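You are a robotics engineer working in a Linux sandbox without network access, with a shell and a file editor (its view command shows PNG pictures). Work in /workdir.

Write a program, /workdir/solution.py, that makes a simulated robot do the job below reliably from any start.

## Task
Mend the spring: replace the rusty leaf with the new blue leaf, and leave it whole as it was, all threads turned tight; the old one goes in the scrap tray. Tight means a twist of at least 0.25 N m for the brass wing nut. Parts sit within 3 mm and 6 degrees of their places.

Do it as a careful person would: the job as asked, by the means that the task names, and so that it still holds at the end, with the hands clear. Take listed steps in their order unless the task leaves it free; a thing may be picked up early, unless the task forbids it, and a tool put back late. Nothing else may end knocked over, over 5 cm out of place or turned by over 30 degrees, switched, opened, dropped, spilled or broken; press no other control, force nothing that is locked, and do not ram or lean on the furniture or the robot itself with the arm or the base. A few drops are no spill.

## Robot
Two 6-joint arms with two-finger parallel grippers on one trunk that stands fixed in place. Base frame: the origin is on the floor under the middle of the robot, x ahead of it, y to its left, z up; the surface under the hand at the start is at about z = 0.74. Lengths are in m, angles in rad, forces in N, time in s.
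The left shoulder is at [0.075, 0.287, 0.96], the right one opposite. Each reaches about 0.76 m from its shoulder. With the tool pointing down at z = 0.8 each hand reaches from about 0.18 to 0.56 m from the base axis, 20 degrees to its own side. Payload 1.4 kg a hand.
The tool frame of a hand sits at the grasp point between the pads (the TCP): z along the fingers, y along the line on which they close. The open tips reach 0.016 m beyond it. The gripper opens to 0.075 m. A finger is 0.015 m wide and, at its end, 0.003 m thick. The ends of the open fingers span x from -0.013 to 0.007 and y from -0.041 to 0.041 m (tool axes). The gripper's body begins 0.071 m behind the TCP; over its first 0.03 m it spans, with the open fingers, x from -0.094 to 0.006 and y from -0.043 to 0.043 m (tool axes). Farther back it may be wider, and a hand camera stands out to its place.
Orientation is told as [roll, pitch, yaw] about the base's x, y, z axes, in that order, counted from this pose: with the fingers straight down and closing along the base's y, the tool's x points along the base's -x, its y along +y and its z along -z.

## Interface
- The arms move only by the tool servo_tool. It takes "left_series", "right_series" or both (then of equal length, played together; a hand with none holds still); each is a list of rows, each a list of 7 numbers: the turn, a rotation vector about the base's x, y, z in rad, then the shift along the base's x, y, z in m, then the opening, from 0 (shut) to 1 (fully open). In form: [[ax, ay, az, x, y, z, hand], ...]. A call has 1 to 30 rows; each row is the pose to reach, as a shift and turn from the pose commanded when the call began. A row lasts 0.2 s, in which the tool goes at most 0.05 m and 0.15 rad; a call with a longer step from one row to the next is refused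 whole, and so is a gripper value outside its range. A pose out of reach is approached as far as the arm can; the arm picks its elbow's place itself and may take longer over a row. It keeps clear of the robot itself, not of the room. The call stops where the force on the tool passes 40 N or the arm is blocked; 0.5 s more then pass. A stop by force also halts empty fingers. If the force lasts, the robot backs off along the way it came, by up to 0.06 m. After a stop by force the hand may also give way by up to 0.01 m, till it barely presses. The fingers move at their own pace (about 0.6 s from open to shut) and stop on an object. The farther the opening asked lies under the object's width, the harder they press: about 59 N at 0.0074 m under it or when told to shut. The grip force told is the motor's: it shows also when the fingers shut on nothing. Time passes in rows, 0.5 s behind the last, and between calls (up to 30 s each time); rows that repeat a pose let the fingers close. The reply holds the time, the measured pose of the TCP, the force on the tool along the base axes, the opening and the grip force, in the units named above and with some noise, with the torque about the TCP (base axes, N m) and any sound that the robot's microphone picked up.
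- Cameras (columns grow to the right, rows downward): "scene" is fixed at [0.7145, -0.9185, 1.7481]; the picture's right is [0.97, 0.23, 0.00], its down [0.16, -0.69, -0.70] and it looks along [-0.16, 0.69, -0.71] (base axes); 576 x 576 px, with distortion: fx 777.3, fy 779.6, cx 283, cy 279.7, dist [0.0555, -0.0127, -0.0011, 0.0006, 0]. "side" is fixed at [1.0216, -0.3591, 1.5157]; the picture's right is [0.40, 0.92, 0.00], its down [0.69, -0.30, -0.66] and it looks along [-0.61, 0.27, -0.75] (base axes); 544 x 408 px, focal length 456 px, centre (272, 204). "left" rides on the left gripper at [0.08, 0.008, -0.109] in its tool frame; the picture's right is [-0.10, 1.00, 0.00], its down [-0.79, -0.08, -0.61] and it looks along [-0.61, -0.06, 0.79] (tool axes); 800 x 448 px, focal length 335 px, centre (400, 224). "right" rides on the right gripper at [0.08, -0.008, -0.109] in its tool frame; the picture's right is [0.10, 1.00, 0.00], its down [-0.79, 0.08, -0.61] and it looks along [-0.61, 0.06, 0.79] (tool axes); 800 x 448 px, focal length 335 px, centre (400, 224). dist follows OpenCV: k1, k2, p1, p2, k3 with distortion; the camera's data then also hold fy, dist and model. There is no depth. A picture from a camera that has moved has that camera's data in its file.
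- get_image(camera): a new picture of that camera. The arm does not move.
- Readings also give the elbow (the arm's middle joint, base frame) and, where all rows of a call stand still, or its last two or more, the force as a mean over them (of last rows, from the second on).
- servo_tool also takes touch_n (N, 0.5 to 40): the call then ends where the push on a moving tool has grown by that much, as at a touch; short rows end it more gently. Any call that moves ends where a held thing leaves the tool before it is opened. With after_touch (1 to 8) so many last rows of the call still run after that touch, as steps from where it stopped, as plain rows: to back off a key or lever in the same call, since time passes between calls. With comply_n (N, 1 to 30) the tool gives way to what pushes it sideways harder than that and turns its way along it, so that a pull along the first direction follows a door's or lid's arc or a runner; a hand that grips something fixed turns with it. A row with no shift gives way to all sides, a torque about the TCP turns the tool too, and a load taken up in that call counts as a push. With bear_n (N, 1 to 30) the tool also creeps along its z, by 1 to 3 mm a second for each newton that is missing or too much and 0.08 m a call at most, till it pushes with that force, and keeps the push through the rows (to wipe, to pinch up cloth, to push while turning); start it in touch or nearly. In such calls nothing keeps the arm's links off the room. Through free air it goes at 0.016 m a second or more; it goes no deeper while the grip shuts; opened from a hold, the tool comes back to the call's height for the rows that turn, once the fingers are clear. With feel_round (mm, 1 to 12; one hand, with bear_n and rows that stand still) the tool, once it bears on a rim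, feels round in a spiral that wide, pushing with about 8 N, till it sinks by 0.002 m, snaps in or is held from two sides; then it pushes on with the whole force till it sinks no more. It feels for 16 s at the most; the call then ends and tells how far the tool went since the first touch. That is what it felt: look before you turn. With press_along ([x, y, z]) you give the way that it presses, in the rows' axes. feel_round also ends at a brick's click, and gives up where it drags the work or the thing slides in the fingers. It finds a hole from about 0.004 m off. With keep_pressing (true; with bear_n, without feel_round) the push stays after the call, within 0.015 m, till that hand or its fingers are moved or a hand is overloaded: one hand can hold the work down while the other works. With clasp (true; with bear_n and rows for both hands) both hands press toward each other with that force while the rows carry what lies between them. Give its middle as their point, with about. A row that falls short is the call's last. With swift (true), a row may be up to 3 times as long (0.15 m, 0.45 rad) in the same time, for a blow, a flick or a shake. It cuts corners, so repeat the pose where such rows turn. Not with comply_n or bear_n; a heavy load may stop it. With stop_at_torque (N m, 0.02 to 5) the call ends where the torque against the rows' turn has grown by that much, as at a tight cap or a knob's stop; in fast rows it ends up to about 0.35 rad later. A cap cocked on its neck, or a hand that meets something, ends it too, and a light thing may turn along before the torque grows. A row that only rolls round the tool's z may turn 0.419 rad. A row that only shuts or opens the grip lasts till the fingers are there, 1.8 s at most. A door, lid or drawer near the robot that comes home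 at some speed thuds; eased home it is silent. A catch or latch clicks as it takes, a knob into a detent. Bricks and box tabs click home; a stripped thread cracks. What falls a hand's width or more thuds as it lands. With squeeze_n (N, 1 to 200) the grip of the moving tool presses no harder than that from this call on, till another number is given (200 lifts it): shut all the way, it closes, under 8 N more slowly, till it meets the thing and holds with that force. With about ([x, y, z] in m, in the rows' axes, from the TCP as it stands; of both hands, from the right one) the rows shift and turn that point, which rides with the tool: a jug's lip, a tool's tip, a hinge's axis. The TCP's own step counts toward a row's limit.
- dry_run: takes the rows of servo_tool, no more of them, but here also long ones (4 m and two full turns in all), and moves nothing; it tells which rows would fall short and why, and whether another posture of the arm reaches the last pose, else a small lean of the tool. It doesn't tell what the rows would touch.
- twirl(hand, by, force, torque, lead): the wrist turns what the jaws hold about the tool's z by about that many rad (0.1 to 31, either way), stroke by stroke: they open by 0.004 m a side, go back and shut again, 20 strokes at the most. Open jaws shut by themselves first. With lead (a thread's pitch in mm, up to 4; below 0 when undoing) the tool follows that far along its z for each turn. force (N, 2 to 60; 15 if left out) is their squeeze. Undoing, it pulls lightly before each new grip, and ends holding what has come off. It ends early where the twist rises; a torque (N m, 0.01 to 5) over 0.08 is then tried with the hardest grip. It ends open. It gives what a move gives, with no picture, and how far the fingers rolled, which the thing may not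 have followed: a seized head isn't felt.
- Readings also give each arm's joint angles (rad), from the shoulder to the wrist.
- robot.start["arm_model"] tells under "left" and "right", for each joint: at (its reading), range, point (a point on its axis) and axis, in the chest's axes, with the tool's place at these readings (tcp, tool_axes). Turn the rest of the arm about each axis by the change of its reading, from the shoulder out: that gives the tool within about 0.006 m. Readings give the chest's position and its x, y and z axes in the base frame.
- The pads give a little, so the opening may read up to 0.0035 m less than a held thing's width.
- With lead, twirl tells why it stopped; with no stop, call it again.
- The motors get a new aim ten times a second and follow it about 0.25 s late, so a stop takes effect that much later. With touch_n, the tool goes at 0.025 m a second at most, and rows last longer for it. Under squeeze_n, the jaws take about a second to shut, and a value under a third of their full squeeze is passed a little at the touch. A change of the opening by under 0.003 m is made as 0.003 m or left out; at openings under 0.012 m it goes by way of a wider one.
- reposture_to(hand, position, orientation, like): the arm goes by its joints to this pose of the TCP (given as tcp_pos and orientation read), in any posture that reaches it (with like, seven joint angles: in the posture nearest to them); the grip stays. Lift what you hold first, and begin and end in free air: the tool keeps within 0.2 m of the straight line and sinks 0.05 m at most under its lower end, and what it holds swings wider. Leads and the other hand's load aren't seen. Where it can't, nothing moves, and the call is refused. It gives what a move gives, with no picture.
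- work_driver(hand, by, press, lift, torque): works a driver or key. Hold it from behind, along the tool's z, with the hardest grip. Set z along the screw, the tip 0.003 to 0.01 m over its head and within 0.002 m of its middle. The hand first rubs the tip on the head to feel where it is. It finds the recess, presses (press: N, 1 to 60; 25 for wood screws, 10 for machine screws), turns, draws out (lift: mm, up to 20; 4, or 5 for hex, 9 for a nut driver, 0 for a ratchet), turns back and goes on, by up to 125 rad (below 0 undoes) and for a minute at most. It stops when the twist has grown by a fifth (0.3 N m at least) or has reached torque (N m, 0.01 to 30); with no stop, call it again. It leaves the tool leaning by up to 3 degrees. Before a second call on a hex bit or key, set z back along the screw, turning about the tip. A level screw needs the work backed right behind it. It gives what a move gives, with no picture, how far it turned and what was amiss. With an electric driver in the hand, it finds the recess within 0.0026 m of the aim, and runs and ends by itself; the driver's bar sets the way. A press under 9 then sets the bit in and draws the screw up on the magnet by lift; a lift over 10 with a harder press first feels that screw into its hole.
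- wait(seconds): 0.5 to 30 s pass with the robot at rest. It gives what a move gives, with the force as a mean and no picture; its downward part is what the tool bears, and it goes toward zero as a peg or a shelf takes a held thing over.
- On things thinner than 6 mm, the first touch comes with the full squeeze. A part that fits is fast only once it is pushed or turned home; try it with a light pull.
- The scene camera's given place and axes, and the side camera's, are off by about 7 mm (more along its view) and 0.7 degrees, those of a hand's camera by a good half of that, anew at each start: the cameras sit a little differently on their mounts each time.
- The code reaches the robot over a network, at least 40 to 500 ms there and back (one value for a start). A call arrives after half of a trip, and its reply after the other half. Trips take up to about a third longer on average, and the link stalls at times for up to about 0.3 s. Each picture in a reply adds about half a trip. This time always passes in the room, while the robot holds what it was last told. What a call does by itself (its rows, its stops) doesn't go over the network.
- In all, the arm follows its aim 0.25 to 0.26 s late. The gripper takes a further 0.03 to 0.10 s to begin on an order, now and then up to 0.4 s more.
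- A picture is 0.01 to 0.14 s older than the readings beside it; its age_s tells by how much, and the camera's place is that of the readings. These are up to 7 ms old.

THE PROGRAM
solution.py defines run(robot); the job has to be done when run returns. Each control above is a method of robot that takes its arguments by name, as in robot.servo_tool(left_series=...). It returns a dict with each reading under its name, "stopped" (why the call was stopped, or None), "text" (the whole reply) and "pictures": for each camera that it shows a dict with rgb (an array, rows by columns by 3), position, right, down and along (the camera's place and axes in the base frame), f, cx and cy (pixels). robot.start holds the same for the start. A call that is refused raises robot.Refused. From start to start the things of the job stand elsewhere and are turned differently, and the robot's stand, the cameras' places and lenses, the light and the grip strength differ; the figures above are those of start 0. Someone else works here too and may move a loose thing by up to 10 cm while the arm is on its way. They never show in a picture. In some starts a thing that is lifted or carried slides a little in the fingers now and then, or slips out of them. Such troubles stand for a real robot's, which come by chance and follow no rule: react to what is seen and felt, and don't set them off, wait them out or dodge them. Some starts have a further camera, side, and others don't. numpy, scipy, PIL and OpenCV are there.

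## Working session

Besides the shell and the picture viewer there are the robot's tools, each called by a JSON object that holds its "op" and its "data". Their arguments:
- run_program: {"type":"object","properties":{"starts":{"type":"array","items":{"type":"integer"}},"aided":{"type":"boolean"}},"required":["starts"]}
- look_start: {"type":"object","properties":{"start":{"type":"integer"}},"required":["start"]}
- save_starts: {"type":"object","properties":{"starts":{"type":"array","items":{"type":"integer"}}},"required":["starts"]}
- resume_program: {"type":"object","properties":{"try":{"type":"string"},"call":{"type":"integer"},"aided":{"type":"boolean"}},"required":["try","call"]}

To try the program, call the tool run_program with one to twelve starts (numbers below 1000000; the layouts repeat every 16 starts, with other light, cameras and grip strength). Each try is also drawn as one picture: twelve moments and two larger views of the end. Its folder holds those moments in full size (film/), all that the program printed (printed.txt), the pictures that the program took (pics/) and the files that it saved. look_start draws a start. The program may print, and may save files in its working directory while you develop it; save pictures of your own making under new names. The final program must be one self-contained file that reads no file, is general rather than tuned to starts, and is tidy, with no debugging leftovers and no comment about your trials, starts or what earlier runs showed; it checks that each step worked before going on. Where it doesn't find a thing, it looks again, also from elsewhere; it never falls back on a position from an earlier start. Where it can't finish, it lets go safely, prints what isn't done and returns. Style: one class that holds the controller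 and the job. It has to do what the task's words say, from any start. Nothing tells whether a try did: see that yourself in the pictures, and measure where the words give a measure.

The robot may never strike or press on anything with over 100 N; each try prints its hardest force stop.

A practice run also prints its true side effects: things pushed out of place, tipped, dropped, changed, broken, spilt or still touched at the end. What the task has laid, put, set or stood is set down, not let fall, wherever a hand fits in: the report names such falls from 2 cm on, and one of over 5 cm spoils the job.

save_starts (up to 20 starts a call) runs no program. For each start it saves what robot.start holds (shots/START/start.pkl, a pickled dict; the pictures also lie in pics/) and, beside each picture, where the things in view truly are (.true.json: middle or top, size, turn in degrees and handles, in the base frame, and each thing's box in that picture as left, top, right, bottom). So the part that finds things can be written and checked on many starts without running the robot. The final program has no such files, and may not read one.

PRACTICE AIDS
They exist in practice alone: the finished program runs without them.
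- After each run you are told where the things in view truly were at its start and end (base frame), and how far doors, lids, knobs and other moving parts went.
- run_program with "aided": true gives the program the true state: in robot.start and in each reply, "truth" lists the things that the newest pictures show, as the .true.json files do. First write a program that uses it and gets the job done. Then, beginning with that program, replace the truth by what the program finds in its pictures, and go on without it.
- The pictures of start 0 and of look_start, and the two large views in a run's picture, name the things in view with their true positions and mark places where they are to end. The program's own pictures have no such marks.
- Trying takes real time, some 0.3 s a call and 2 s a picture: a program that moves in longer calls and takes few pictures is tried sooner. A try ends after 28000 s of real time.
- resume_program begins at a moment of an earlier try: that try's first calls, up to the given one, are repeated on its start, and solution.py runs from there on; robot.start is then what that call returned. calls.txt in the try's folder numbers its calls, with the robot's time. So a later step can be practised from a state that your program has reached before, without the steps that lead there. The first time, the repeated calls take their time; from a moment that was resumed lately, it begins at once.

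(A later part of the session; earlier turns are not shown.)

```bash
cd /workdir; cat src/d_ctl.py
```

```text
# ---------------------------------------------------------------- the things of the job

def loose_part(shape, home, lies, fitted=True, weight=0.0, **fitting):
    """A thing of the job. Its pose counts from the tool while it is held, and is None while unknown.

    On the spring, freedom bounds the steps that it can make from its home, play tells how far from there to
    look for it, and way_out how it comes off. Each way in which it can lie loose, the usual one first, has
    its rest pose, grips with their costs for carrying it, handles for dragging it, and maybe a slant from
    which it falls upright and likenesses, turns after which it looks much the same.
    """
    return SimpleNamespace(shape=shape, home=home, lies=lies, fitted=fitted, pose=home if fitted else None, floor=0.0,
                           spot=None, last_seen=shift(y=-120), weight=weight, fitters=HANDS, **lies[0], **fitting)


def leaf_part(half_length, material, top, rest_height, fitted=True):
    """A leaf is held across its middle if it lies arch up or on its back, and by its faces if it is on its edge."""
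    shape = leaf_solid(half_length, material)
    handles = [((x, 0), yaw) for x in (0, -35, 35, -65, 65, -100, 100) for yaw in (0, 180) if abs(x) < half_length - 15]
    lies = [dict(rest=rest, width=35.0, opening=53.0, handles=handles, slant=None,
                 grips=[(lean / 25, inv(rest) @ pinch((0, 0, height), yaw, lean))
                        for yaw in (0, 180) for lean in (0, 10, 18, 25, 31, 36, 40)])
            for rest, height in ((shift(z=rest_height), rest_height - LEAF_BITE), (turn("x", 180), 2.3))]
    core = shift(z=-LEAF_THICKNESS / 2)
    lies.append(dict(rest=tipped(shape, 90), width=8.0, opening=32.0, handles=[], slant=tipped(shape, 47),
                     likenesses=[core @ turn("y", yaw) @ turn("x", roll) @ inv(core)
                                 for yaw in (0, 180) for roll in (0, -32, 32)],
                     grips=[(abs(x) / 8 + lean / 25, core @ turn("x", -90) @ pinch((x, 0, 7), yaw, lean))
                            for x, yaw, lean in product((0, -9, 9, -18, 18), (0, 180), (0, 18, 35))]))
    return loose_part(shape, shift(z=top), lies, fitted, 0.043 * half_length,
                      way_out=shift(z=35), freedom=np.outer((-4, 4), (0, 0, 0, 0, 0, 1)),
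                      play=[spread((0.7, 0.7, 1), (0.7, 0.7, 3)), spread((1, 1, 10), (3, 3, 8)),
                            spread((10, 6, 12), (5, 6, 8))])


def pin_part(x):
    lie = dict(rest=shift(z=7), width=13.0, opening=31.0, handles=[((0, 9), 90), ((0, 9), -90)], slant=None,
               grips=[(abs(lean - 30) / 10, pinch((0, 6, -4.5), 90, lean)) for lean in (25, 30, 35, 40)])
    return loose_part(pin_solid(), shift(x, PIN_HOME_Y, 82.5) @ turn("x", 1.8), [lie],
                      way_out=shift(y=-65), freedom=np.outer((-40, 0), (0, 1, 0, 0, 0, 0)),
                      play=[spread((0.5, 2, 0.4), (0.7, 3, 1)), spread((1, 25, 1), 3)])


def nut_part():
    """The nut is held by its hub while it is upright, and by the tips of its wings while it is tipped over."""
    shape = nut_solid()
    lies = [dict(rest=np.eye(4), width=20.0, opening=62.0, grips=[], slant=None,
                 handles=[((0, 0), yaw) for yaw in (-20, 0, 20, 160, 180, 200)])]
    for rest in (tipped(shape, 123), tipped(shape, 90, 20), tipped(shape, 90, -20)):
        wing = carry(rest, np.array([0, 0, 15]))[1]
        lies.append(dict(rest=rest, width=48.0, opening=66.0, slant=tipped(shape, 36),
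                         handles=[((0, wing), 90), ((0, wing), -90)],
                         grips=[(0.0, inv(rest) @ pinch((0, wing + lean / 14, 2), 90 * side, lean * side))
                                for side in (1, -1) for lean in (-30, -15, 0, 15, 30, 37, 43)]))
    return loose_part(shape, shift(z=92), lies, way_out=shift(z=20),
                      freedom=np.array([(0, 0, 0, 0, 0, -4), (0, 0, 10, 0, 0, 4)]),
                      play=[spread((0.3, 0.3, 1.5), (0.5, 0.5, 10)), spread((0.5, 0.5, 4), (1, 1, 50)),
                            spread((1.5, 1.5, 3), (8, 8, 40))])


def require(condition, trouble):
    if not condition:
        raise RuntimeError(trouble)


class SpringMender:
    """Steers the arms by what the cameras see, and does the job with them."""

    def __init__(self, robot):
        self.robot = robot
        self.arms = {hand: read_arm(robot.start, hand) for hand in HANDS}
        self.base = np.eye(4)
        self.sightings = []
        self.woods = {}
        self.daring = 0.0
        self.bite = LEAF_BITE - 0.3
        self.votes = np.zeros((2, len(AXES[0]), len(AXES[1])))
        self.take_readings(robot.start)
        self.parts = {
            "stand": loose_part(stand_solid(), np.eye(4), [dict(rest=np.eye(4))]),
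            "rusty leaf": leaf_part(130, RUST, 84, 17.4),
            "short leaf": leaf_part(85, DARK, 92, 11.2),
            "blue leaf": leaf_part(130, BLUE, 84, 17.4, fitted=False),
            "nut": nut_part(),
            "left pin": pin_part(-CLIP_X),
            "right pin": pin_part(CLIP_X),
            "tray": loose_part(tray_solid(), None, [dict(rest=np.eye(4))], fitted=False)}

    # ------------------------------------------------------------ where the hands are

    def take_readings(self, reply):
        self.reply = reply
        for hand, arm in self.arms.items():
            arm.width = reply[hand + "_grip_width"] * 1000
            self.set_joints(hand, reading_pose(reply, hand), np.array(reply[hand + "_joint angles"])[arm.real])

    def set_joints(self, hand, reading, guess):
        arm = self.arms[hand]
        joints = inverse(arm, reading, guess, 0.3)
        arm.travel += norm(joints - arm.joints)
        arm.joints = joints

    def node(self, hand, joints):
        """A posture of an arm, with the tool's pose as the motors tell it."""
        arm = self.arms[hand]
        pose, jacobian = forward(arm, joints)
        pose = self.base @ pose
        return SimpleNamespace(hand=hand, joints=joints, load=arm.load, pose=pose,
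                               travel=arm.travel + norm(joints - arm.joints),
                               basis=error_basis(pose, np.kron(np.eye(2), self.base[:3, :3]) @ jacobian))

    def shared_error(self, node, others):
        bases = np.array([other.basis for other in others])
        return np.einsum("af,nf,nbf->anb", node.basis, error_variances(node, others), bases).reshape(6, -1)

    def learn(self, node, true_pose, covariance):
        """Add a sighting to the Gaussian process that tells how far the motors' readings are off."""
        node.error, node.noise = gap(node.pose, true_pose), covariance + spread(0.1, 0.03)
        self.sightings = self.sightings[:10] + self.sightings[10:][-110:] + [node]
        gram = np.vstack([self.shared_error(each, self.sightings) for each in self.sightings])
        for i, each in enumerate(self.sightings):
            gram[6 * i:6 * i + 6, 6 * i:6 * i + 6] += each.noise
        self.precision = inv(gram)
        weights = self.precision @ np.concatenate([each.error for each in self.sightings])
        self.terms = np.array([w @ each.basis for w, each in zip(weights.reshape(-1, 6), self.sightings)])

    def error_terms(self, node):
        if not self.sightings:
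            return np.zeros(node.basis.shape[1])
        return (error_variances(node, self.sightings) * self.terms).sum(0)

    def doubt(self, node):
        covariance = self.shared_error(node, [node])
        if self.sightings:
            shared = self.shared_error(node, self.sightings)
            covariance = covariance - shared @ self.precision @ shared.T
        return (covariance + covariance.T) / 2

    def robot_frame(self):
        """Where the robot's base stands, by all sightings so far."""
        return nudge(np.eye(4), self.error_terms(self.node("left", self.arms["left"].joints))[:6]) @ self.base

    def tool(self, hand, joints=None):
        """The true pose of the tool, now or at other joint angles."""
        node = self.node(hand, self.arms[hand].joints if joints is None else joints)
        return nudge(node.pose, node.basis @ self.error_terms(node))

    def joints_for(self, hand, goal, joints):
        """The joint angles, near the given ones, that truly bring the tool to the goal."""
        for _ in range(4):
            before, node = joints, self.node(hand, joints)
            reading = inv(self.base) @ nudge(goal, -node.basis @ self.error_terms(node))
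            joints = inverse(self.arms[hand], reading, joints)
            if np.abs(joints - before).max() < 0.004:
                break
        return joints

    # ------------------------------------------------------------ moving

    def play(self, hand, commands, **options):
        """Send the arm through these joint angles. Tells why it stopped, if it did."""
        arm = self.arms[hand]
        while commands:
            commands, start = in_short_steps(arm, [arm.command, *commands]), forward(arm, arm.command)[0]
            steps = [gap(start, forward(arm, joints)[0]) for joints in commands[:30]]
            rows = [[*step[3:].tolist(), *(step[:3] / 1000).tolist(), arm.opening / FULL_OPENING] for step in steps]
            self.take_readings(self.robot.servo_tool(**{hand + "_series": rows}, **options))
            if self.reply["stopped"]:
                arm.command, arm.lead = arm.joints, -arm.sag
                return self.reply["stopped"]
            arm.command = arm.joints + commands[-1] - arm.aim if self.fell_short() else commands[len(rows) - 1]
            commands = commands[30:]
        return None

    def fell_short(self):
        return "out of reach" in self.reply["text"]

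    def drive(self, hand, *goals, stride=30.0, push=(0, 0, 0), **options):
        """Go through the goals in straight lines, leading each joint by its friction, its sag and the force on it."""
        arm = self.arms[hand]
        arm.parked, force = False, np.add(push, (0, 0, arm.load)) @ self.base[:3, :3]
        pose, joints, commands = self.tool(hand), arm.joints, []
        for goal in goals:
            way = gap(pose, goal)
            count = max(int(max(norm(way[:3]) / stride, norm(way[3:]) / 0.13)) + 1, 3 // len(goals))
            for share in np.arange(1, count + 1) / count:
                arm.aim = self.joints_for(hand, nudge(pose, way * share), joints)
                arm.lead, joints = friction_lead(arm.lead, arm.aim - joints), arm.aim
                command = arm.aim + arm.lead + arm.sag + force @ forward(arm, joints)[1][:3] / JOINT_STIFFNESS
                commands.append(np.clip(command, *arm.limits))
            pose = goal
        return self.play(hand, commands + commands[-1:], **options)

    def press(self, hand, *goals, stride=4.0, push=(0, 0, 0)):
        """Drive toward a pose that something may keep the hand from, and push on that with a force."""
        stop = self.drive(hand, *goals, stride=stride, push=push)
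        require(not stop, stop)

    def take_up(self, hand):
        """Add to the joints' lead what they fell short by in the last move."""
        arm = self.arms[hand]
        short = np.clip(arm.aim - arm.joints, -0.03, 0.03) * (not self.fell_short())
        arm.sag, arm.lead = arm.sag + 0.2 * short, arm.lead + 0.7 * short

    def move(self, hand, *goals, tolerance=12.0, stride=30.0):
        """Drive through free air, then correct the last pose till it is within the tolerance."""
        arm = self.arms[hand]
        sag, misses = arm.sag, []
        while len(misses) < 10:
            self.press(hand, *(goals[-1:] if misses else goals), stride=stride)
            off = gap(self.tool(hand), goals[-1])
            misses.append(norm(off[:3]))
            hindered = self.fell_short() or norm(np.add(self.reply[hand + "_force"], (0, 0, arm.load))) > 6
            if hindered and len(misses) > 2 and min(misses[-3:]) > 4:
                arm.sag, arm.lead = sag, arm.lead + arm.sag - sag
                break
            self.take_up(hand)
            if norm(off[:3] / tolerance) < 1 and norm(off[3:]) < 0.015 + 0.004 * np.max(tolerance):
                return
        if misses[-1] > 15:
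            arm.setbacks.append(goals[-1])
            raise RuntimeError(f"something is in the {hand} hand's way")

    def set_opening(self, hand, opening):
        arm = self.arms[hand]
        arm.opening = float(opening)
        self.play(hand, [arm.command])

    def route(self, hand, goal):
        """Tool poses on the way to the goal, in an arc over the work and round what stands higher."""
        arm, start, robot = self.arms[hand], self.tool(hand), self.robot_frame()
        way = gap(start, goal)
        count = int(max(norm(way[:2]) / 22, norm(way[3:]) / 0.11)) + 2
        direct = np.array([self.tool(hand, joints) for joints in
                           np.linspace(arm.joints, self.joints_for(hand, goal, arm.zero), count)])
        direct[:, 2, 3], share = np.linspace((start[2, 3], 0), (goal[2, 3], 1), count).T
        points, field = hand_points(hand, max(arm.opening, arm.width)), overhead(self.obstacles(arm.held))
        if arm.held:
            points = np.vstack([points, carry(self.parts[arm.held].pose, self.parts[arm.held].shape.points)])
        routes = []
        for bulge, angle in [(0, 0), *product((35, 70, 110), np.arange(8) * np.pi / 4)]:
            route = direct.copy()
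            route[:, :2, 3] += np.outer(bulge * (2 - np.abs(4 * share - 2)).clip(0, 1), (np.cos(angle), np.sin(angle)))
            heights, low = route[:, 2, 3], np.ones(count, bool)
            enough = np.minimum(clearance(field, level(0, 0, np.maximum(180 - heights, 0), 0) @ route, points) - 1, 18)
            while low.any():
                low[low] = clearance(field, route[low], points) < enough[low]
                heights[low] += 6
            arch = np.minimum(np.maximum.accumulate(heights), np.maximum.accumulate(heights[::-1])[::-1])
            heights[:] = np.maximum(heights, np.minimum(ndimage.maximum_filter1d(arch, 5), 185))
            for _ in range(12):
                beyond = np.isinf(strain(arm, inv(robot) @ route))
                inward = carry(robot, arm.points[0])[:2] - route[beyond, :2, 3]
                route[beyond, :2, 3] += 3 * inward / norm(inward, axis=1)[:, None]
            crowded = (np.maximum(18 - clearance(field, route, points), 0) ** 2).sum()
            routes.append((crowded + bulge / 2 + 100 * beyond.sum(), route))
            if crowded < 15:
                break
        return min(routes, key=lambda each: each[0])[1]

    def travel(self, hand, goal, tolerance=12.0):
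        self.move(hand, *self.route(hand, goal), goal, tolerance=tolerance)

    def park(self, *hands):
        for hand in hands:
            if not self.arms[hand].parked:
                self.travel(hand, self.robot_frame() @ grip((275, 365 if hand == "left" else -365, 1000), 0, 3), 25.0)
                self.arms[hand].parked = True

    # ------------------------------------------------------------ seeing
< truncated lines 273-478 >
...)))).T
        tools = np.array([grip((x, y, 0), yaw, lean) @ shift(z=-190) for yaw, lean in zip(yaws, leans)])
        facing = np.cos(np.radians(np.subtract.outer(yaws, bearings))).max(1)
        view = clearance(self.obstacles(), tools, np.linspace((80, 0, -109), (12, 0, 145), 24))
        hand = self.take_post(tools, np.abs(leans - slant) / 15 - 3 * facing - view.clip(-4) / 4)
        return [self.look(hand)] if hand else []

    def forget(self, name):
        part = self.parts[name]
        if part.pose is not None:
            vars(part).update(part.lies[0], last_seen=part.pose, pose=None, fitted=False)

    def find_on_spring(self, view, name):
        """Look whether a part sits in its place or lies loose on top of the spring."""
        part, leaves = self.parts[name], [each for key, each in self.parts.items() if "leaf" in key and each.fitted]
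        part.pose = part.last_seen
        part.fitted = self.measure_fitted(view, name)
        if not part.fitted:
            part.pose = None
        top = max([76.0, *(leaf.home[2, 3] for leaf in leaves)])
        return part.fitted or self.find_loose([view], name, (0, 0), 130, top)

    def find(self, name):
        """Make sure that the place of a part is known: look where it was last, and then all over the table."""
        part = self.parts[name]
        searches = [*(partial(self.overlook, *part.last_seen[:2, 3], bearing) for bearing in (90, 210, 330)),
                    self.survey_views,
                    *(partial(self.overlook, x, y, -y) for y in (-90, 90) for x in (-330, -110, 110, 330))]
        while part.pose is None:
            require(searches, f"the {name} is nowhere to be seen")
            views = searches.pop(0)()
            if views and (part.home is None or not self.find_on_spring(views[0], name)):
                self.find_loose(views, name, (0, -50), 430)
            if part.pose is not None and "leaf" in name and not part.fitted and not part.floor:
                # Only from its side does a leaf show for sure which way up it lies.
                middle, yaw = part.pose[:2, 3], heading(part.pose)
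                self.find_loose(self.overlook(*middle, yaw - 90, yaw + 90, slant=30), name, middle, 25)

    # ------------------------------------------------------------ planning

    def table(self):
        """For each cell of the plan, whether it is known to be table top: bare, or under a known thing."""
        wood, shown = (ndimage.uniform_filter(votes, 3) for votes in self.votes)
        top = (wood > 0.45 * shown) & (shown > 0.2)
        for name, part in self.parts.items():
            if part.pose is not None and all(arm.held != name for arm in self.arms.values()):
                cells = (carry(part.pose, part.shape.corners)[:, 1::-1] - AXES[0][0]) / CELL
                hull = cv2.convexHull(cells.round().astype(np.int32))
                top |= ndimage.binary_dilation(cv2.fillConvexPoly(np.zeros(top.shape), hull, 1), iterations=3)
        regions = ndimage.label(ndimage.binary_opening(ndimage.binary_closing(top, iterations=2), iterations=3))[0]
        return ndimage.binary_fill_holes(regions == regions[len(regions) // 2, len(regions) // 2])

    def card(self):
        """The cells behind the spring where no table top shows: there the instruction card stands, leaning back."""
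        return ~self.table() & (AXES[1] >= 48)

    def obstacles(self, without=None, spots=False):
        """The field of distances to all but one part, and if asked to the spots kept for the others."""
        field = np.full([len(axis) for axis in AXES], AMPLE, np.float32)
        card = self.card()
        card = (ndimage.distance_transform_edt(~card) - ndimage.distance_transform_edt(card)) * CELL
        for k in np.flatnonzero(AXES[2] < 280):
            back = int(0.45 * k)
            field[:, back:, k] = np.minimum(card[:, :card.shape[1] - back], AMPLE)
        stamp(field, TRUNK, self.robot_frame())
        for name, part in self.parts.items():
            for pose in (part.pose, part.spot if spots else None):
                if pose is not None and name != without:
                    stamp(field, part.shape, pose)
        return field

    def effort(self, field, hand, tools, opening, way_out=None):
        """What each tool pose costs in strain and crowding, coming from above; infinite where it can't be had."""
        arm, robot, points = self.arms[hand], inv(self.robot_frame()), hand_points(hand, opening)
        ends = [tools] if way_out is None else [tools, way_out @ tools]
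        cost = np.max([strain(arm, robot @ shift(z=35) @ tools, 1 + self.daring),
                       *(strain(arm, robot @ end, self.daring) for end in ends)], 0)
        for pose in arm.setbacks:
            apart = (tools - pose)[:, :3] * [(100, 100, 100, 1), (100, 100, 100, 1), (100, 100, 100, 0.3)]
            cost += 5 * np.exp(-(apart ** 2).sum((1, 2)) / 50 ** 2)
        body = points[points[:, 2] < -60]
        able = np.isfinite(cost)
        cost[able] += np.where((tools[able, 2, :3] @ body.T).min(1) + tools[able, 2, 3] > 6, 0, np.inf)
        for end in ends:
            able = np.isfinite(cost)
            cost[able] += crowding(clearance(field, end[able], points), 2 - 2 * self.daring, 16) / len(ends)
        return cost

    def ways(self, name, few, many, grips=None):
        """For each hand and grip: the effort of carrying the part between the best of few poses and each of many."""
        part, field = self.parts[name], overhead(self.obstacles(name))

        def effort(hand, pinched, poses):
            on_spring = poses[:, 2, 3].min() > 60
            cost = np.full(len(poses), np.inf if on_spring and hand not in part.fitters else 0.0)
            if not on_spring:
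                cost += crowding(clearance(field, shift(z=10) @ poses, part.shape.points), 5, 10)
            able = np.isfinite(cost)
            cost[able] = self.effort(field, hand, poses[able] @ pinched, part.opening,
                                     part.way_out if on_spring else None)
            return cost

        for hand, (cost, pinched) in grips or [(hand, each) for hand in HANDS for each in part.grips]:
            cost += 0 if grips else effort(hand, pinched, few).min()
            if np.isfinite(cost) and len(many):
                yield hand, pinched, cost + effort(hand, pinched, many)

    def onward(self, name, poses, goals):
        """The least effort of carrying the part from each of the poses to one of the goals."""
        return np.min([np.full(len(poses), np.inf), *(costs for _, _, costs in self.ways(name, goals, poses))], 0)

    def choose(self, name, goals, costs=0.0, start=None):
        """The hand, the grip and the goal for carrying the part with the least effort, if it can be done."""
        grips = [(hand, (0.0, inv(self.parts[name].pose))) for hand, arm in self.arms.items() if arm.held == name]
        start = self.place_of(name) if start is None else start
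        plans = [((costs + efforts).min(), hand, pinched, goals[(costs + efforts).argmin()])
                 for hand, pinched, efforts in self.ways(name, start[None], goals, grips)]
        cost, *plan = min(plans, key=lambda each: each[0], default=(np.inf,))
        return plan if np.isfinite(cost) else None

    def resting(self, name, poses):
        """What it costs to leave the part at each pose, so near the table's edge."""
        margins = np.float32(ndimage.distance_transform_edt(self.table()) * CELL)[..., None]
        return crowding(clearance(margins, poses, self.parts[name].shape.corners), 12, 40)

    def clear_spots(self, name, rest):
        """The places where there is room for the part to rest so, and their costs."""
        part = self.parts[name]
        x, y, yaw = np.meshgrid(np.arange(-420, 421, 14), np.arange(-252, 253, 12), np.arange(0, 360, 15))
        spots = level(x, y, 0, yaw) @ rest
        costs = norm(spots[:, :2, 3] - self.place_of(name)[:2, 3], axis=1) / 120 + self.resting(name, spots)
        spots, costs = spots[np.isfinite(costs)], costs[np.isfinite(costs)]
        costs += crowding(clearance(overhead(self.obstacles(name, True)), spots, part.shape.points), 12, AMPLE)
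        return spots[np.isfinite(costs)], costs[np.isfinite(costs)]

    def free_spots(self, name, dead_end=100):
        """Places on the table to lay the part, and their costs: those from which it gets on easily cost less."""
        spots, costs = self.clear_spots(name, self.parts[name].rest)
        return spots, costs + np.minimum(self.onward(name, spots, self.destinations(name)), dead_end)

    def destinations(self, name):
        """The poses at which a part may end; one that has fallen over first goes to where it can be righted."""
        part = self.parts[name]
        if not self.ready(name):
            spots, costs = self.clear_spots(name, part.rest if part.slant is None else part.slant)
            if part.slant is None:
                costs += np.min([efforts for _, _, efforts in self.turnings(name, spots)], 0)
            return spots[costs < costs.min() + 3]
        if name == "rusty leaf":
            x, y, yaw = np.meshgrid((-4, 0, 4), (-10, 0, 10), (-4, 0, 4, 176, 180, 184))
            return self.parts["tray"].pose @ level(x, y, TRAY_FLOOR, yaw) @ part.rest
        if name == "nut":
            return level(0, 0, NUT_MIDWAY, self.strokes.high + np.array([0, 180]))
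        return part.home @ level(0, 0, 0, (0, 180) if "leaf" in name else 0)

    def turnings(self, name, poses):
        """Ways to turn a leaf end over end where it lies on its back: the hand, its grips, and the effort at each pose.

        The hand lifts one end till the leaf hangs, tilts to swing it past the plumb line, and comes down in an arc.
        """
        part, field = self.parts[name], overhead(self.obstacles(name))
        handle = part.shape.corners[:, 0].max() - 24
        length, angles = 2 * handle + 24, np.radians(np.arange(0, 91, 10))
        places = np.c_[handle * (1 - 2 * np.sin(angles)), 0 * angles, 2.3 + (length + 12) * np.cos(angles)]
        places = np.vstack([(handle, 0, 2.3), places[0], places])
        for hand, yaw, end in product(HANDS, (0, 180), (1, -1)):
            leans = (15, 25, 70, 70, 30) if end > 0 else (30, 70, 25, 25, 15)
            leans = np.interp(range(len(places)), (0, 1, 2, 4, 9), leans)
            way = [pinch(place * (end, 1, 1), 0, lean) for place, lean in zip(places, leans)]
            way = inv(part.rest) @ turn("z", yaw) @ way
            efforts = [self.effort(field, hand, poses @ way[k], part.opening) for k in (0, 1, 2, 6, -1)]
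            yield hand, way, np.max(efforts, 0)

    def plan_turn(self, name):
        hand, way, effort = min(self.turnings(name, self.parts[name].pose[None]), key=lambda each: each[2][0])
        return (hand, way[0], way[1:]) if np.isfinite(effort[0]) and not self.parts[name].floor else None

    def plan_strokes(self):
        """Choose the hand, its lean and the half turn over which it works the nut."""
        nut, field, yaws, plans = self.parts["nut"], overhead(self.obstacles("nut")), np.arange(-270, 271, 5), []
        for hand in HANDS:
            for lean in (10, 15, 20, 25):
                tools = level(0, 0, NUT_MIDWAY, yaws) @ pinch(NUT_HUB, 0, lean)
                costs = self.effort(field, hand, tools, nut.opening, shift(z=20))
                worst = ndimage.maximum_filter1d(costs, 37, mode="constant", cval=np.inf)
                plans.append((worst.min() + abs(lean - 15) / 10, hand, lean, yaws[worst.argmin()]))
        cost, hand, lean, middle = min(plans)
        require(np.isfinite(cost), "there is no room to turn the nut")
        self.strokes = SimpleNamespace(hand=hand, grip=pinch(NUT_HUB, 0, lean), low=middle - 90, high=middle + 90)
        nut.fitters, nut.lies[0]["grips"][:] = [hand], [(0.0, pinch(NUT_HUB, yaw, lean)) for yaw in (0, 180)]

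    def drag_grips(self, name, field):
        """Cost, hand and grip for each way to pinch a lying part; the hand tilts away from what stands close by."""
        part, tilts = self.parts[name], np.array([0, -5, 5, -9, 9, -13, 13])
        opening = part.width + DRAG_PLAY
        heights = np.maximum(3 + 3.5 * self.daring, opening / 2 * np.abs(np.sin(np.radians(tilts))))
        for hand, (point, yaw), lean in product(HANDS, part.handles, (-15, 0, 15, 30, 40)):
            grips = inv(part.rest) @ [pinch((*point, height), yaw, lean, tilt) for tilt, height in zip(tilts, heights)]
            costs = self.effort(field, hand, part.pose @ grips, opening) + np.abs(tilts) / 3
            if np.isfinite(costs.min()):
                yield costs.min() + abs(lean) / 30 + norm(point) / 50, hand, grips[costs.argmin()]

    def plan_drag(self, name):
        """The hand, the grip and the way for sliding a part toward where it can be picked up."""
        part, field = self.parts[name], self.obstacles(name)
        x, y, yaw = np.meshgrid(*[np.arange(-200, 201, 10)] * 2, np.arange(-90, 91, 5), indexing="ij")
        poses = level(x + part.pose[0, 3], y + part.pose[1, 3], 0, yaw + heading(part.pose)) @ part.rest
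        start = len(poses) // 2
        # The part rides over the base plate, so only what stands higher than that is in its way.
        room = clearance(field[..., 3:9].min(2, keepdims=True), poses, part.shape.points)
        steps = 0.5 + crowding(room, min(2, room[start] - 1), 14)
        table_edge = AXES[1][self.table().any(0).argmax()] + 5
        steps[(poses[:, 1, :3] @ part.shape.corners.T).min(1) + poses[:, 1, 3] < table_edge] = np.inf
        field, ends = overhead(field), np.full(len(poses), np.inf)
        some = np.flatnonzero(np.isfinite(steps) & ((x % 20 == 0) & (y % 20 == 0) & (yaw % 10 == 0)).ravel())
        ends[some] = crowding(clearance(field, poses[some], part.shape.points), 12, AMPLE)
        ends[some] += self.resting(name, poses[some])
        some = np.flatnonzero(np.isfinite(ends))
        ends[some] += self.onward(name, poses[some], self.destinations(name))
        to_go = np.minimum(ends, flood(ends.reshape(x.shape), steps.reshape(x.shape)).ravel() + 10)
        plans = []
        for cost, hand, pinched in sorted(self.drag_grips(name, field), key=lambda each: each[0])[:16]:
            costs = np.where(np.isfinite(to_go), steps, np.inf)
            tools = shift(z=DRAG_LIFT) @ poses[np.isfinite(costs)] @ pinched
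            costs[np.isfinite(costs)] += self.effort(field, hand, tools, part.width + DRAG_PLAY)
            sums = flood(np.where((x == 0) & (y == 0) & (yaw == 0), 0, np.inf), 0.15 * costs.reshape(x.shape))
            totals = cost / 3 + sums.ravel() + to_go
            if totals.min() < totals[start]:
                way = trace_back(sums, np.unravel_index(totals.argmin(), x.shape))
                plans.append((totals.min(), hand, pinched, poses[np.ravel_multi_index(way.T, x.shape)]))
        return min(plans, key=lambda plan: plan[0], default=[None])[1:]
```

```bash
cd /workdir; sed -n 268,480p src/d_ctl.py
```

```text
            if not self.arms[hand].parked:
                self.travel(hand, self.robot_frame() @ grip((275, 365 if hand == "left" else -365, 1000), 0, 3), 25.0)
                self.arms[hand].parked = True

    # ------------------------------------------------------------ seeing

    def place_of(self, name):
        for hand, arm in self.arms.items():
            if arm.held == name:
                return self.tool(hand) @ self.parts[name].pose
        return self.parts[name].pose

    def bodies(self, view):
        """All that is known to stand before the camera, in its frame."""
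        bodies = {name: (part.shape, inv(view.pose) @ self.place_of(name))
                  for name, part in self.parts.items() if part.pose is not None}
        bodies["trunk"] = (TRUNK, inv(view.pose) @ self.robot_frame())
        if view.camera in HANDS:
            arm = self.arms[view.camera]
            bodies["gripper"] = (gripper_solid(view.camera, arm.width), inv(arm.mount))
        return bodies

    def picture(self, camera):
        return self.robot.get_image(camera=camera)["pictures"][camera]

    def calibrate_mount(self, hand, picture):
        """Find how the camera sits on its hand from the outline of the open fingers."""
        arm, view = self.arms[hand], read_picture(picture)
        arm.told_mount = inv(forward(arm, arm.joints)[0]) @ view.told
        shape = gripper_solid(hand, arm.width)
        view.size = view.size - (0, 18)
        points, across = outline(view, {"gripper": (shape, inv(arm.told_mount))}, ["gripper"], 3.0)
        bright = np.maximum(np.clip((view.shade.mean(2) - 135) / 25, 0, 1), 1 - view.maps[DARK] * 3).clip(0, 1)
        best = np.zeros(3)
        for span, blur in ((12, 5), (3, 2), (1, 1)):
            grid = np.stack(np.meshgrid(*[np.linspace(-span, span, 13)] * 3), -1).reshape(-1, 3)
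            offsets = best + grid * (0.8, 0.8, 1.5)
            image, pixels = cv2.GaussianBlur(bright, (0, 0), blur), project(view, points + offsets[:, None])
            contrast = pick(image, pixels + 1.5 * blur * across) - pick(image, pixels - 1.5 * blur * across)
            best = offsets[contrast.mean(1).argmax()]
        anchor = shift(*best)
        result = fit(view, {"gripper": (shape, anchor @ inv(arm.told_mount))}, ["gripper"], anchor, spread(3, 0.45))
        arm.mount = arm.told_mount @ inv(anchor @ nudge(np.eye(4), result.step))
        return result.agreement > 0.4

    def find_stand(self, pictures):
        """Set the frame of the stand from the picture that shows the whole spring best."""
        whole = {name: (part.shape, part.pose) for name, part in self.parts.items() if part.fitted}
        found = []
        for camera, picture in pictures.items():
            view = read_picture(picture)
            view.pose, self.woods[camera] = shift(z=-TABLE_HEIGHT) @ view.told, view.wood
            place, score = spot(view, whole, (450, 0), 450)
            found.append((score * (0.75 if camera in HANDS else 1), place))
        score, place = max(found, key=lambda each: each[0])
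        self.base, self.sightings = inv(shift(z=TABLE_HEIGHT) @ place), []
        return score > 0.17

    def look(self, camera, picture=None):
        """Take a picture, and measure the camera's pose by the spring wherever that shows in it."""
        view = read_picture(picture or self.picture(camera), self.woods[camera])
        view.camera = camera
        if camera in HANDS:
            arm = self.arms[camera]
            self.set_joints(camera, view.told @ inv(arm.told_mount), arm.joints)
            node, pivot = self.node(camera, arm.joints), self.tool(camera)
            view.pose, covariance = pivot @ arm.mount, 2 * self.doubt(node) + spread(1.5, 0.5)
        else:
            pivot, covariance = np.eye(4), spread((20, 20, 12), (0.8, 0.8, 2.5))
            view.pose = self.robot_frame() @ view.told
        bodies, anchor = self.bodies(view), shift(*pivot[:3, 3])
        world = [name for name in bodies if name not in ("gripper", *(arm.held for arm in self.arms.values()))]
        result = fit(view, bodies, [name for name in world if name in self.parts and self.parts[name].fitted],
                     inv(view.pose) @ anchor, covariance, world)
        view.sure = result.agreement > 0.45 and len(result.points) > 200
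        if view.sure:
            correction = anchor @ inv(nudge(np.eye(4), result.step)) @ inv(anchor)
            view.pose = correction @ view.pose
            if camera in HANDS:
                trust = min(len(result.points) / 600, 1) ** 2
                self.learn(node, correction @ pivot, inv(trust * result.information + inv(covariance)))
                view.pose = self.tool(camera) @ arm.mount
        if camera in HANDS and self.sightings:
            shown = np.float32(~cover(view, self.bodies(view).values()))
            self.votes += [plan_view(view, image, (0, 0), AXES[0][-1], CELL, 0).T
                           for image in (shown * view.maps[WOOD], shown)]
        return view

    def measure(self, view, name, covariance, least=0.45):
        """Refine the pose of a part from a picture. Gives how well it matches, or zero if it doesn't show there."""
        bodies, part = self.bodies(view), self.parts[name]
        result = fit(view, bodies, [name], bodies[name][1], covariance)
        if result.agreement < least or result.score < 0.65:
            return 0.0
        part.pose = part.pose @ nudge(np.eye(4), result.step)
        return result.agreement * result.score

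    def measure_lying(self, view, name, reach):
        """Measure a part that lies within about this reach of its pose: flat, or else propped up on something."""
        part = self.parts[name]
        floor = TRAY_FLOOR if self.in_tray(name) else part.floor
        given, flat = part.pose, level(*part.pose[:2, 3], floor, heading(part.pose))[0] @ part.rest
        best = (0.0, flat)
        for pose, height, tilt, worth in ((flat, 0.3, 0.2, 1), (flat, 3, 1.5, 0.87),
                                          (given, 7, 8, 0.75), (None, 3, 8, 0.75)):
            if best[0] < 0.58:
                part.pose = part.pose if pose is None else pose
                covariance = spread((reach / 2, reach / 2, height), (tilt, tilt, 2 + reach / 4))
                match = self.measure(view, name, turned_spread(covariance, part.rest), 0.45 / worth)
                if carry(part.pose, part.shape.corners)[:, 2].min() > -9:
                    best = max(best, (worth * match, part.pose), key=lambda each: each[0])
        match, part.pose = best
        vars(part).update(max(part.lies, key=lambda lie: lie["rest"][2, :3] @ part.pose[2, :3]))
        if self.daring:
            # Where its true tilt has led nowhere, the part is handled as if it lay flat.
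            part.pose[:3, :3] = (turn("z", heading(part.pose)) @ part.rest)[:3, :3]
        return match

    def measure_fitted(self, view, name):
        """Measure a part that is on the spring, where it can't sit lower than its home. Tells whether it is there."""
        part = self.parts[name]
        likely = nudge(part.home, np.clip(gap(part.home, part.pose), *part.freedom))
        for covariance in part.play:
            part.pose = likely
            if self.measure(view, name, covariance) and part.pose[2, 3] > part.home[2, 3] - 5:
                return True
        return False

    def in_tray(self, name):
        part, tray = self.parts[name], self.parts["tray"]
        if part is tray or part.pose is None or tray.pose is None:
            return False
        return (np.abs(carry(inv(tray.pose) @ part.pose, part.shape.corners)[:, :2]) < (156, 51)).all()

    def measure_held(self, hand):
        """Look how the held part sits between the fingers, where it may have slid or tipped."""
        arm, view = self.arms[hand], self.look(hand)
        part = self.parts[arm.held]
        view.maps[HOLE] = 1   # up in the air a hole need not look dark
        # A picture tells little about distance, so the part is taken to slide across the line of sight.
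        for covariance in (spread((2, 0.7, 0.4), (1, 2, 1)), spread((7, 0.7, 2), (1.5, 12, 2))):
            part.pose = arm.grasped
            if self.measure(view, arm.held, turned_spread(covariance, turn("y", 36) @ arm.grasped)):
                if not near(part.pose, arm.grasped, 3, 4):
                    arm.grasped = part.pose
                return view
        raise RuntimeError(f"the {arm.held} is not where it was in the hand")

    def find_loose(self, views, name, middle, radius, floor=0.0):
        """Search round the middle for a part, on the table or on the spring's top. Tells whether it was found."""
        part, card = self.parts[name], np.float32(ndimage.binary_erosion(self.card(), iterations=4, border_value=1))

        def barred(x, y):
            return np.abs(y) > LEAF_HALF_WIDTH + 5 if floor else pick(card, (np.dstack([y, x]) - AXES[0][0]) / CELL)

        def locate(view, lie, middle, radius):
            vars(part).update(lie, pose=None, floor=floor)
            others, body = self.bodies(view), (part.shape, shift(z=floor) @ part.rest)
            covers = [others.pop(each) for each in ("gripper", "trunk") if each in others]
            return spot(view, {name: body}, middle, radius, covers, others.values(), barred)

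        before = dict(vars(part))
        found = [(*locate(view, part.lies[0], middle, radius), view) for view in views]
        for place, score, view in sorted(found, key=lambda each: -each[1]):
            matches = [(0.0, before)]
            for lie in part.lies if score > 0.25 else ():
                pose = locate(view, lie, place[:2, 3], 25)[0] @ shift(z=floor) @ lie["rest"]
                for likeness in lie.get("likenesses", [np.eye(4)]):
                    vars(part).update(lie, pose=pose @ likeness)
                    match = self.measure_lying(view, name, 24 if name == "tray" else 12)
                    matches.append((match * (1.1 if lie["rest"] is before["rest"] else 1), dict(vars(part))))
            match, state = max(matches, key=lambda each: each[0])
            vars(part).update(state)
            if match:
                return True
        return False

    def upright(self, name):
        return self.parts[name].rest[2, 2] > 0.9

    def ready(self, name):
        """Whether a part can go to its place the way it lies; the rusty leaf may be scrapped on its back."""
        return self.upright(name) or (name == "rusty leaf" and self.parts[name].slant is None)

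    def survey_views(self):
        """Pictures of the whole table: from above the spring, to either side, and then from all cameras."""
        self.park("right")
        views = []
        for pose in (grip((-70, -20, 210), heading(self.base), 10),
                     self.robot_frame() @ grip((290, 270, 990), -75, -15),
                     self.robot_frame() @ grip((270, 380, 990), 100, -15)):
            self.travel("left", pose)
            views.append(self.look("left"))
        self.park("left")
        return views + [self.look(camera) for camera in self.robot.start["pictures"]]

    def take_post(self, tools, costs):
        """Bring a hand to the one of these poses that costs least to look from. Tells which hand, if any."""
        field = overhead(self.obstacles())
        costs = costs + np.array([self.effort(field, hand, tools, 60) + self.arms[hand].parked for hand in HANDS])
        which, best = np.unravel_index(costs.argmin(), costs.shape)
        if np.isinf(costs.min()):
            return None
        self.park(HANDS[1 - which])
        self.arms[HANDS[which]].opening = 60.0
        self.attempt(partial(self.travel, HANDS[which], tools[best]))
        return HANDS[which]

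    def overlook(self, x, y, *bearings, slant=0):
        """Pictures of a place on the table from above, if possible at this slant and facing one of the bearings."""
        yaws, leans = np.array(list(product(range(0, 360, 15), (-10, 0, 15, 30, 45)))).T
        tools = np.array([grip((x, y, 0), yaw, lean) @ shift(z=-190) for yaw, lean in zip(yaws, leans)])
        facing = np.cos(np.radians(np.subtract.outer(yaws, bearings))).max(1)
```

```bash
cd /workdir; sed -n 1,270p src/e_job.py
```

```text
    # ------------------------------------------------------------ handling

    def sight(self, hand, name, reach):
        """Measure a part that is not in a hand, and search round its place if it has been moved."""
        view, part = self.look(hand), self.parts[name]
        if part.fitted:
            seen = self.measure_fitted(view, name)
        else:
            before, reach = part.pose, min(reach, 8) if part.floor else reach
            seen = self.measure_lying(view, name, reach) and near(before, part.pose, reach + 2, 90)
            seen = seen or self.find_loose([view], name, before[:2, 3], 140, part.floor)
        if not seen:
            self.forget(name)
        require(seen, f"the {name} is not where it was")

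    def give_up(self, name):
        """Where there is no way to take a part, it is looked for anew at the next try."""
        self.forget(name)
        require(False, f"no hand can get at the {name}")

    def grasp(self, name, plan, opening=None):
        """Take hold of a part. plan() gives the hand, the grip and its purpose, anew whenever the part has moved."""
        part = self.parts[name]
        for _ in range(5):
            self.find(name)
            hand, pinched, purpose = plan() or self.give_up(name)
            arm, planned = self.arms[hand], part.pose
            self.park(*(other for other in HANDS if other != hand))
            arm.opening = arm.let_go = opening or part.opening
            self.travel(hand, shift(z=24 if part.fitted else 70) @ part.pose @ pinched, 4.0 if part.fitted else 12.0)
            self.sight(hand, name, 30)
            if not part.fitted and near(part.pose, planned, 10, 8):
                self.move(hand, shift(z=24) @ part.pose @ pinched, tolerance=4.0)
                self.sight(hand, name, 6)
            if near(part.pose, planned, 10, 25 if name == "nut" else 8):
                break
        else:
            require(False, f"the {name} doesn't stay in its place")
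        if opening:
            self.move(hand, shift(z=20) @ part.pose @ pinched, tolerance=(1.5, 1.5, 3))
        self.move(hand, part.pose @ pinched, tolerance=(2, 2, 1.2), stride=8.0)
        self.set_opening(hand, 0)
        # The jaws centre the part between them; along their faces it stays as it lay.
        part.pose = nudge(inv(pinched), gap(inv(pinched), inv(self.tool(hand)) @ part.pose) * (1, 0, 1, 0, 1, 0))
        arm.held, arm.grasped = name, part.pose
        if not self.holding(hand):
            self.take_readings(self.robot.wait(seconds=1.0))
        require(self.holding(hand), f"the {name} is not well between the fingers")
        return hand, purpose

    def holding(self, hand):
        arm = self.arms[hand]
        return abs(arm.width - self.parts[arm.held].width) < 2.5

    def release(self, hand):
        """Stop pushing, and open the fingers."""
        arm = self.arms[hand]
        part = self.parts[arm.held]
        part.pose, arm.held, arm.load = self.place_of(arm.held), None, 0.0
        self.drive(hand, self.tool(hand))
        self.set_opening(hand, arm.let_go)

    def rise(self, hand, height=35.0):
        """Move up along the faces of the fingers."""
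        tool = self.tool(hand)
        self.move(hand, shift(*height * (-DOWN - tool[2, 1] * tool[:3, 1])) @ tool, stride=10.0)

    def aim_held(self, hand, pose):
        """The tool's pose that puts the held part at this pose."""
        return pose @ inv(self.parts[self.arms[hand].held].pose)

    def lift_out(self, hand):
        """Draw the held part out of the spring, or lift it off the table."""
        arm, start = self.arms[hand], self.tool(hand)
        part = self.parts[arm.held]
        arm.load = part.weight
        if part.fitted and "leaf" in arm.held and self.bite > 3:
            self.press(hand, shift(z=22) @ start)
            if -self.reply[hand + "_force"][2] > part.weight + 5.5:
                arm.load, self.bite = 0.0, self.bite - 1.3
                self.press(hand, start)
                raise RuntimeError("the fingers have caught the leaf below too")
        self.move(hand, (part.way_out if part.fitted else shift(z=35)) @ start, stride=5.0)
        part.fitted, part.floor = False, 0.0

    def creep(self, hand, goal, along, step, aside=(0, 0), sway=0.0):
        """Inch the held part along a line to the goal. Tells whether it got there.

        After each step the hand steers back to the line. Where the part sticks, it pushes a little harder
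        and sways round the line. Sideways the wrist is softer than downward, so it may lag farther.
        """
        arm, aim = self.arms[hand], self.aim_held(hand, goal)
        across, sag, behind = np.array([(1, 0, 0), np.cross(along, (1, 0, 0))]), arm.sag, 0.0
        left = wanted = gap(self.tool(hand), aim)[:3] @ along
        stuck = 0
        for _ in range(30):
            if left < 1 or behind > max(9 + 2 * step, 17 * along @ INWARD):
                break
            wanted = max(min(left - step, wanted), 0)
            offset = aside + sway * stuck * np.array([np.cos(2.4 * stuck), np.sin(2.4 * stuck)])
            self.press(hand, shift(*(offset @ across - wanted * along)) @ aim)
            self.take_up(hand)
            before, left = left, gap(self.tool(hand), aim)[:3] @ along
            stuck += left > before - step / 3
            behind += left - wanted
        arm.sag, arm.lead = sag, np.clip(arm.lead + arm.sag - sag, -JOINT_FRICTION, JOINT_FRICTION)
        return left < 1

    def ease_off(self, hand, mouth):
        """Stop pushing and look. Gives how far the held part is from the mouth, and the line of sight to it."""
        self.press(hand, self.tool(hand))
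        camera, place = self.measure_held(hand).pose, self.place_of(self.arms[hand].held)
        return gap(mouth, place)[:3], gap(camera, place)[:3]

    def correct_held(self, hand, step):
        """Move the held part's pose by what a touch has shown: a picture doesn't tell its distance well."""
        arm = self.arms[hand]
        arm.grasped = self.parts[arm.held].pose = inv(self.tool(hand)) @ shift(*step) @ self.place_of(arm.held)

    def seek(self, hand, mouth, along, depth):
        """Bring the held part to where it meets a hole or the bolt, and feel it in by this depth."""
        arm, part = self.arms[hand], self.parts[self.arms[hand].held]
        for aside in (AIMS[0], AIMS[0], *AIMS, *2.2 * AIMS[1:3]):
            self.move(hand, self.aim_held(hand, shift(*-5 * along) @ mouth), tolerance=2.5, stride=6.0)
            self.measure_held(hand)
            in_hand = part.pose
            self.creep(hand, shift(*-0.5 * along) @ mouth, along, 4, aside)
            sunk = self.creep(hand, shift(*(depth + 2) * along) @ mouth, along, 1.5, aside, 0.25)
            off, ray = self.ease_off(hand, mouth)
            if sunk and off @ along > depth and norm(np.cross(off, along)) < 4:
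                part.pose, part.fitted = in_hand, True
                return
            if abs(off @ along) < 1.2 * depth:
                self.correct_held(hand, -ray / (ray @ along) * np.clip(off @ along, -2, 2))
        require(False, f"the {arm.held} doesn't go in")

    def set_down(self, hand, goal):
        """Lower the held part till the support bears it, let go, and see that it stays."""
        arm, name = self.arms[hand], self.arms[hand].held
        self.creep(hand, shift(z=3) @ goal, DOWN, 6, sway=0.15)
        require(self.place_of(name)[2, 3] < goal[2, 3] + 16, f"the {name} doesn't come down")
        arm.load = 0.0
        self.press(hand, self.aim_held(hand, shift(z=-2) @ goal))
        self.release(hand)
        self.rise(hand)
        self.sight(hand, name, 10)

    def lay(self, hand, goal):
        self.travel(hand, self.aim_held(hand, shift(z=25) @ goal))
        self.measure_held(hand)
        self.set_down(hand, goal)

    def drag(self, name):
        part = self.parts[name]
        if part.fitted or part.floor:
            self.give_up(name)
        hand, way = self.grasp(name, partial(self.plan_drag, name), part.width + DRAG_PLAY)
        arm = self.arms[hand]
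        arm.load = part.weight * 125 / (125 + norm(part.pose[:3, 3]))
        self.move(hand, *(self.aim_held(hand, shift(z=DRAG_LIFT) @ pose) for pose in way), stride=8.0)
        self.set_down(hand, way[-1])

    def turn_over(self, name):
        """Turn a leaf that lies on its back, in a grip so light that it swivels between the fingers."""
        hand, way = self.grasp(name, partial(self.plan_turn, name))
        arm, place = self.arms[hand], self.place_of(name)
        place = level(*place[:2, 3], 0, heading(place))[0] @ self.parts[name].rest
        try:
            self.play(hand, [arm.command], squeeze_n=2.4 * self.parts[name].weight)
            self.move(hand, *place @ way, stride=12.0, tolerance=4.0)
        finally:
            self.play(hand, [arm.command], squeeze_n=200)
        self.release(hand)
        self.parts[name].pose = place
        self.forget(name)
        self.rise(hand)

    def free(self, name):
        """Slide a leaf out from under what keeps it from being lifted."""
        for _ in range(6):
            self.find(name)
            if self.choose(name, self.destinations(name)) or self.choose(name, *self.free_spots(name, np.inf)):
                return
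            self.drag(name)
        require(False, f"the {name} can't be got free")

    def plan_pick(self, name, goals, costs=0.0):
        """As choose. The fingers reach only part way down a leaf that is on the spring, and deeper on a loose one."""
        part, plan = self.parts[name], self.choose(name, goals, costs)
        if plan and "leaf" in name and self.upright(name):
            plan[1] = shift(z=LEAF_BITE - (self.bite if part.fitted else min(9, part.rest[2, 3] - 2.5))) @ plan[1]
        return plan

    def plan_aside(self, name):
        spot = self.parts[name].spot
        return (spot is not None and self.plan_pick(name, spot[None])) or self.plan_pick(name, *self.free_spots(name))

    def put_aside(self, name):
        hand, goal = self.grasp(name, partial(self.plan_aside, name))
        self.lift_out(hand)
        self.lay(hand, goal)
        self.parts[name].spot = None

    def lay_aside(self, hand):
        """Find a place for the part in the hand, and lay it there."""
        name = self.arms[hand].held
        plan = self.plan_aside(name)
        require(plan, f"there is no room for the {name}")
        self.travel(hand, self.aim_held(hand, shift(z=30) @ plan[2]))
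        self.set_down(hand, plan[2])
        self.parts[name].spot = None

    def fetch(self, name):
        """Pick a part up with a grip that gets it to its destination, by way of other places if need be."""
        for _ in range(8):
            self.find(name)
            if not self.ready(name) and self.parts[name].slant is None and self.plan_turn(name):
                self.turn_over(name)
            elif self.choose(name, self.destinations(name)):
                hand, goal = self.grasp(name, lambda: self.plan_pick(name, self.destinations(name)))
                self.lift_out(hand)
                if self.ready(name):
                    return hand, goal
                self.lay(hand, goal)
            elif self.choose(name, *self.free_spots(name, np.inf)):
                self.put_aside(name)
            else:
                self.drag(name)
        require(False, f"the {name} can't be brought to its place")

    # ------------------------------------------------------------ the nut

    def on_nut(self, yaw, height):
        return shift(z=height) @ turn("z", yaw) @ self.strokes.grip

    def sweep(self, start, end, height):
        """Tool poses that turn the nut from one yaw to another and follow its thread."""
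        yaws = np.linspace(start, end, int(abs(end - start) / 7) + 2)[1:]
        return [self.on_nut(yaw, height + (yaw - start) / 360 * NUT_PITCH) for yaw in yaws]

    def grip_nut(self, begin, sense):
        """Grip the nut's hub across its wings, as near to the yaw begin as they allow. Gives the yaw and the height."""
        nut = self.parts["nut"]

        def plan():
            yaw = begin + sense * max((sense * (heading(nut.pose) - begin) + 25) % 180 - 25, 0)
            return self.strokes.hand, inv(nut.pose) @ self.on_nut(yaw, nut.pose[2, 3]), yaw

        return self.grasp("nut", plan)[1], self.place_of("nut")[2, 3]

    def pull_nut(self, hand):
        """Pull lightly at the nut. Tells whether it came off the bolt."""
        nut, start = self.parts["nut"], self.tool(hand)
        self.press(hand, shift(z=25) @ start)
        nut.fitted = self.tool(hand)[2, 3] < start[2, 3] + 12
        if nut.fitted:
            self.press(hand, start)
        return not nut.fitted

    def unscrew(self):
        hand, nut = self.strokes.hand, self.parts["nut"]
        for _ in range(24):
            self.find("nut")
            if not nut.fitted:
                self.take_off("nut")
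                return
            yaw, height = self.grip_nut(self.strokes.low, 1)
            stroke = self.sweep(yaw, self.strokes.high, height + 1)
            if height < 97:
```

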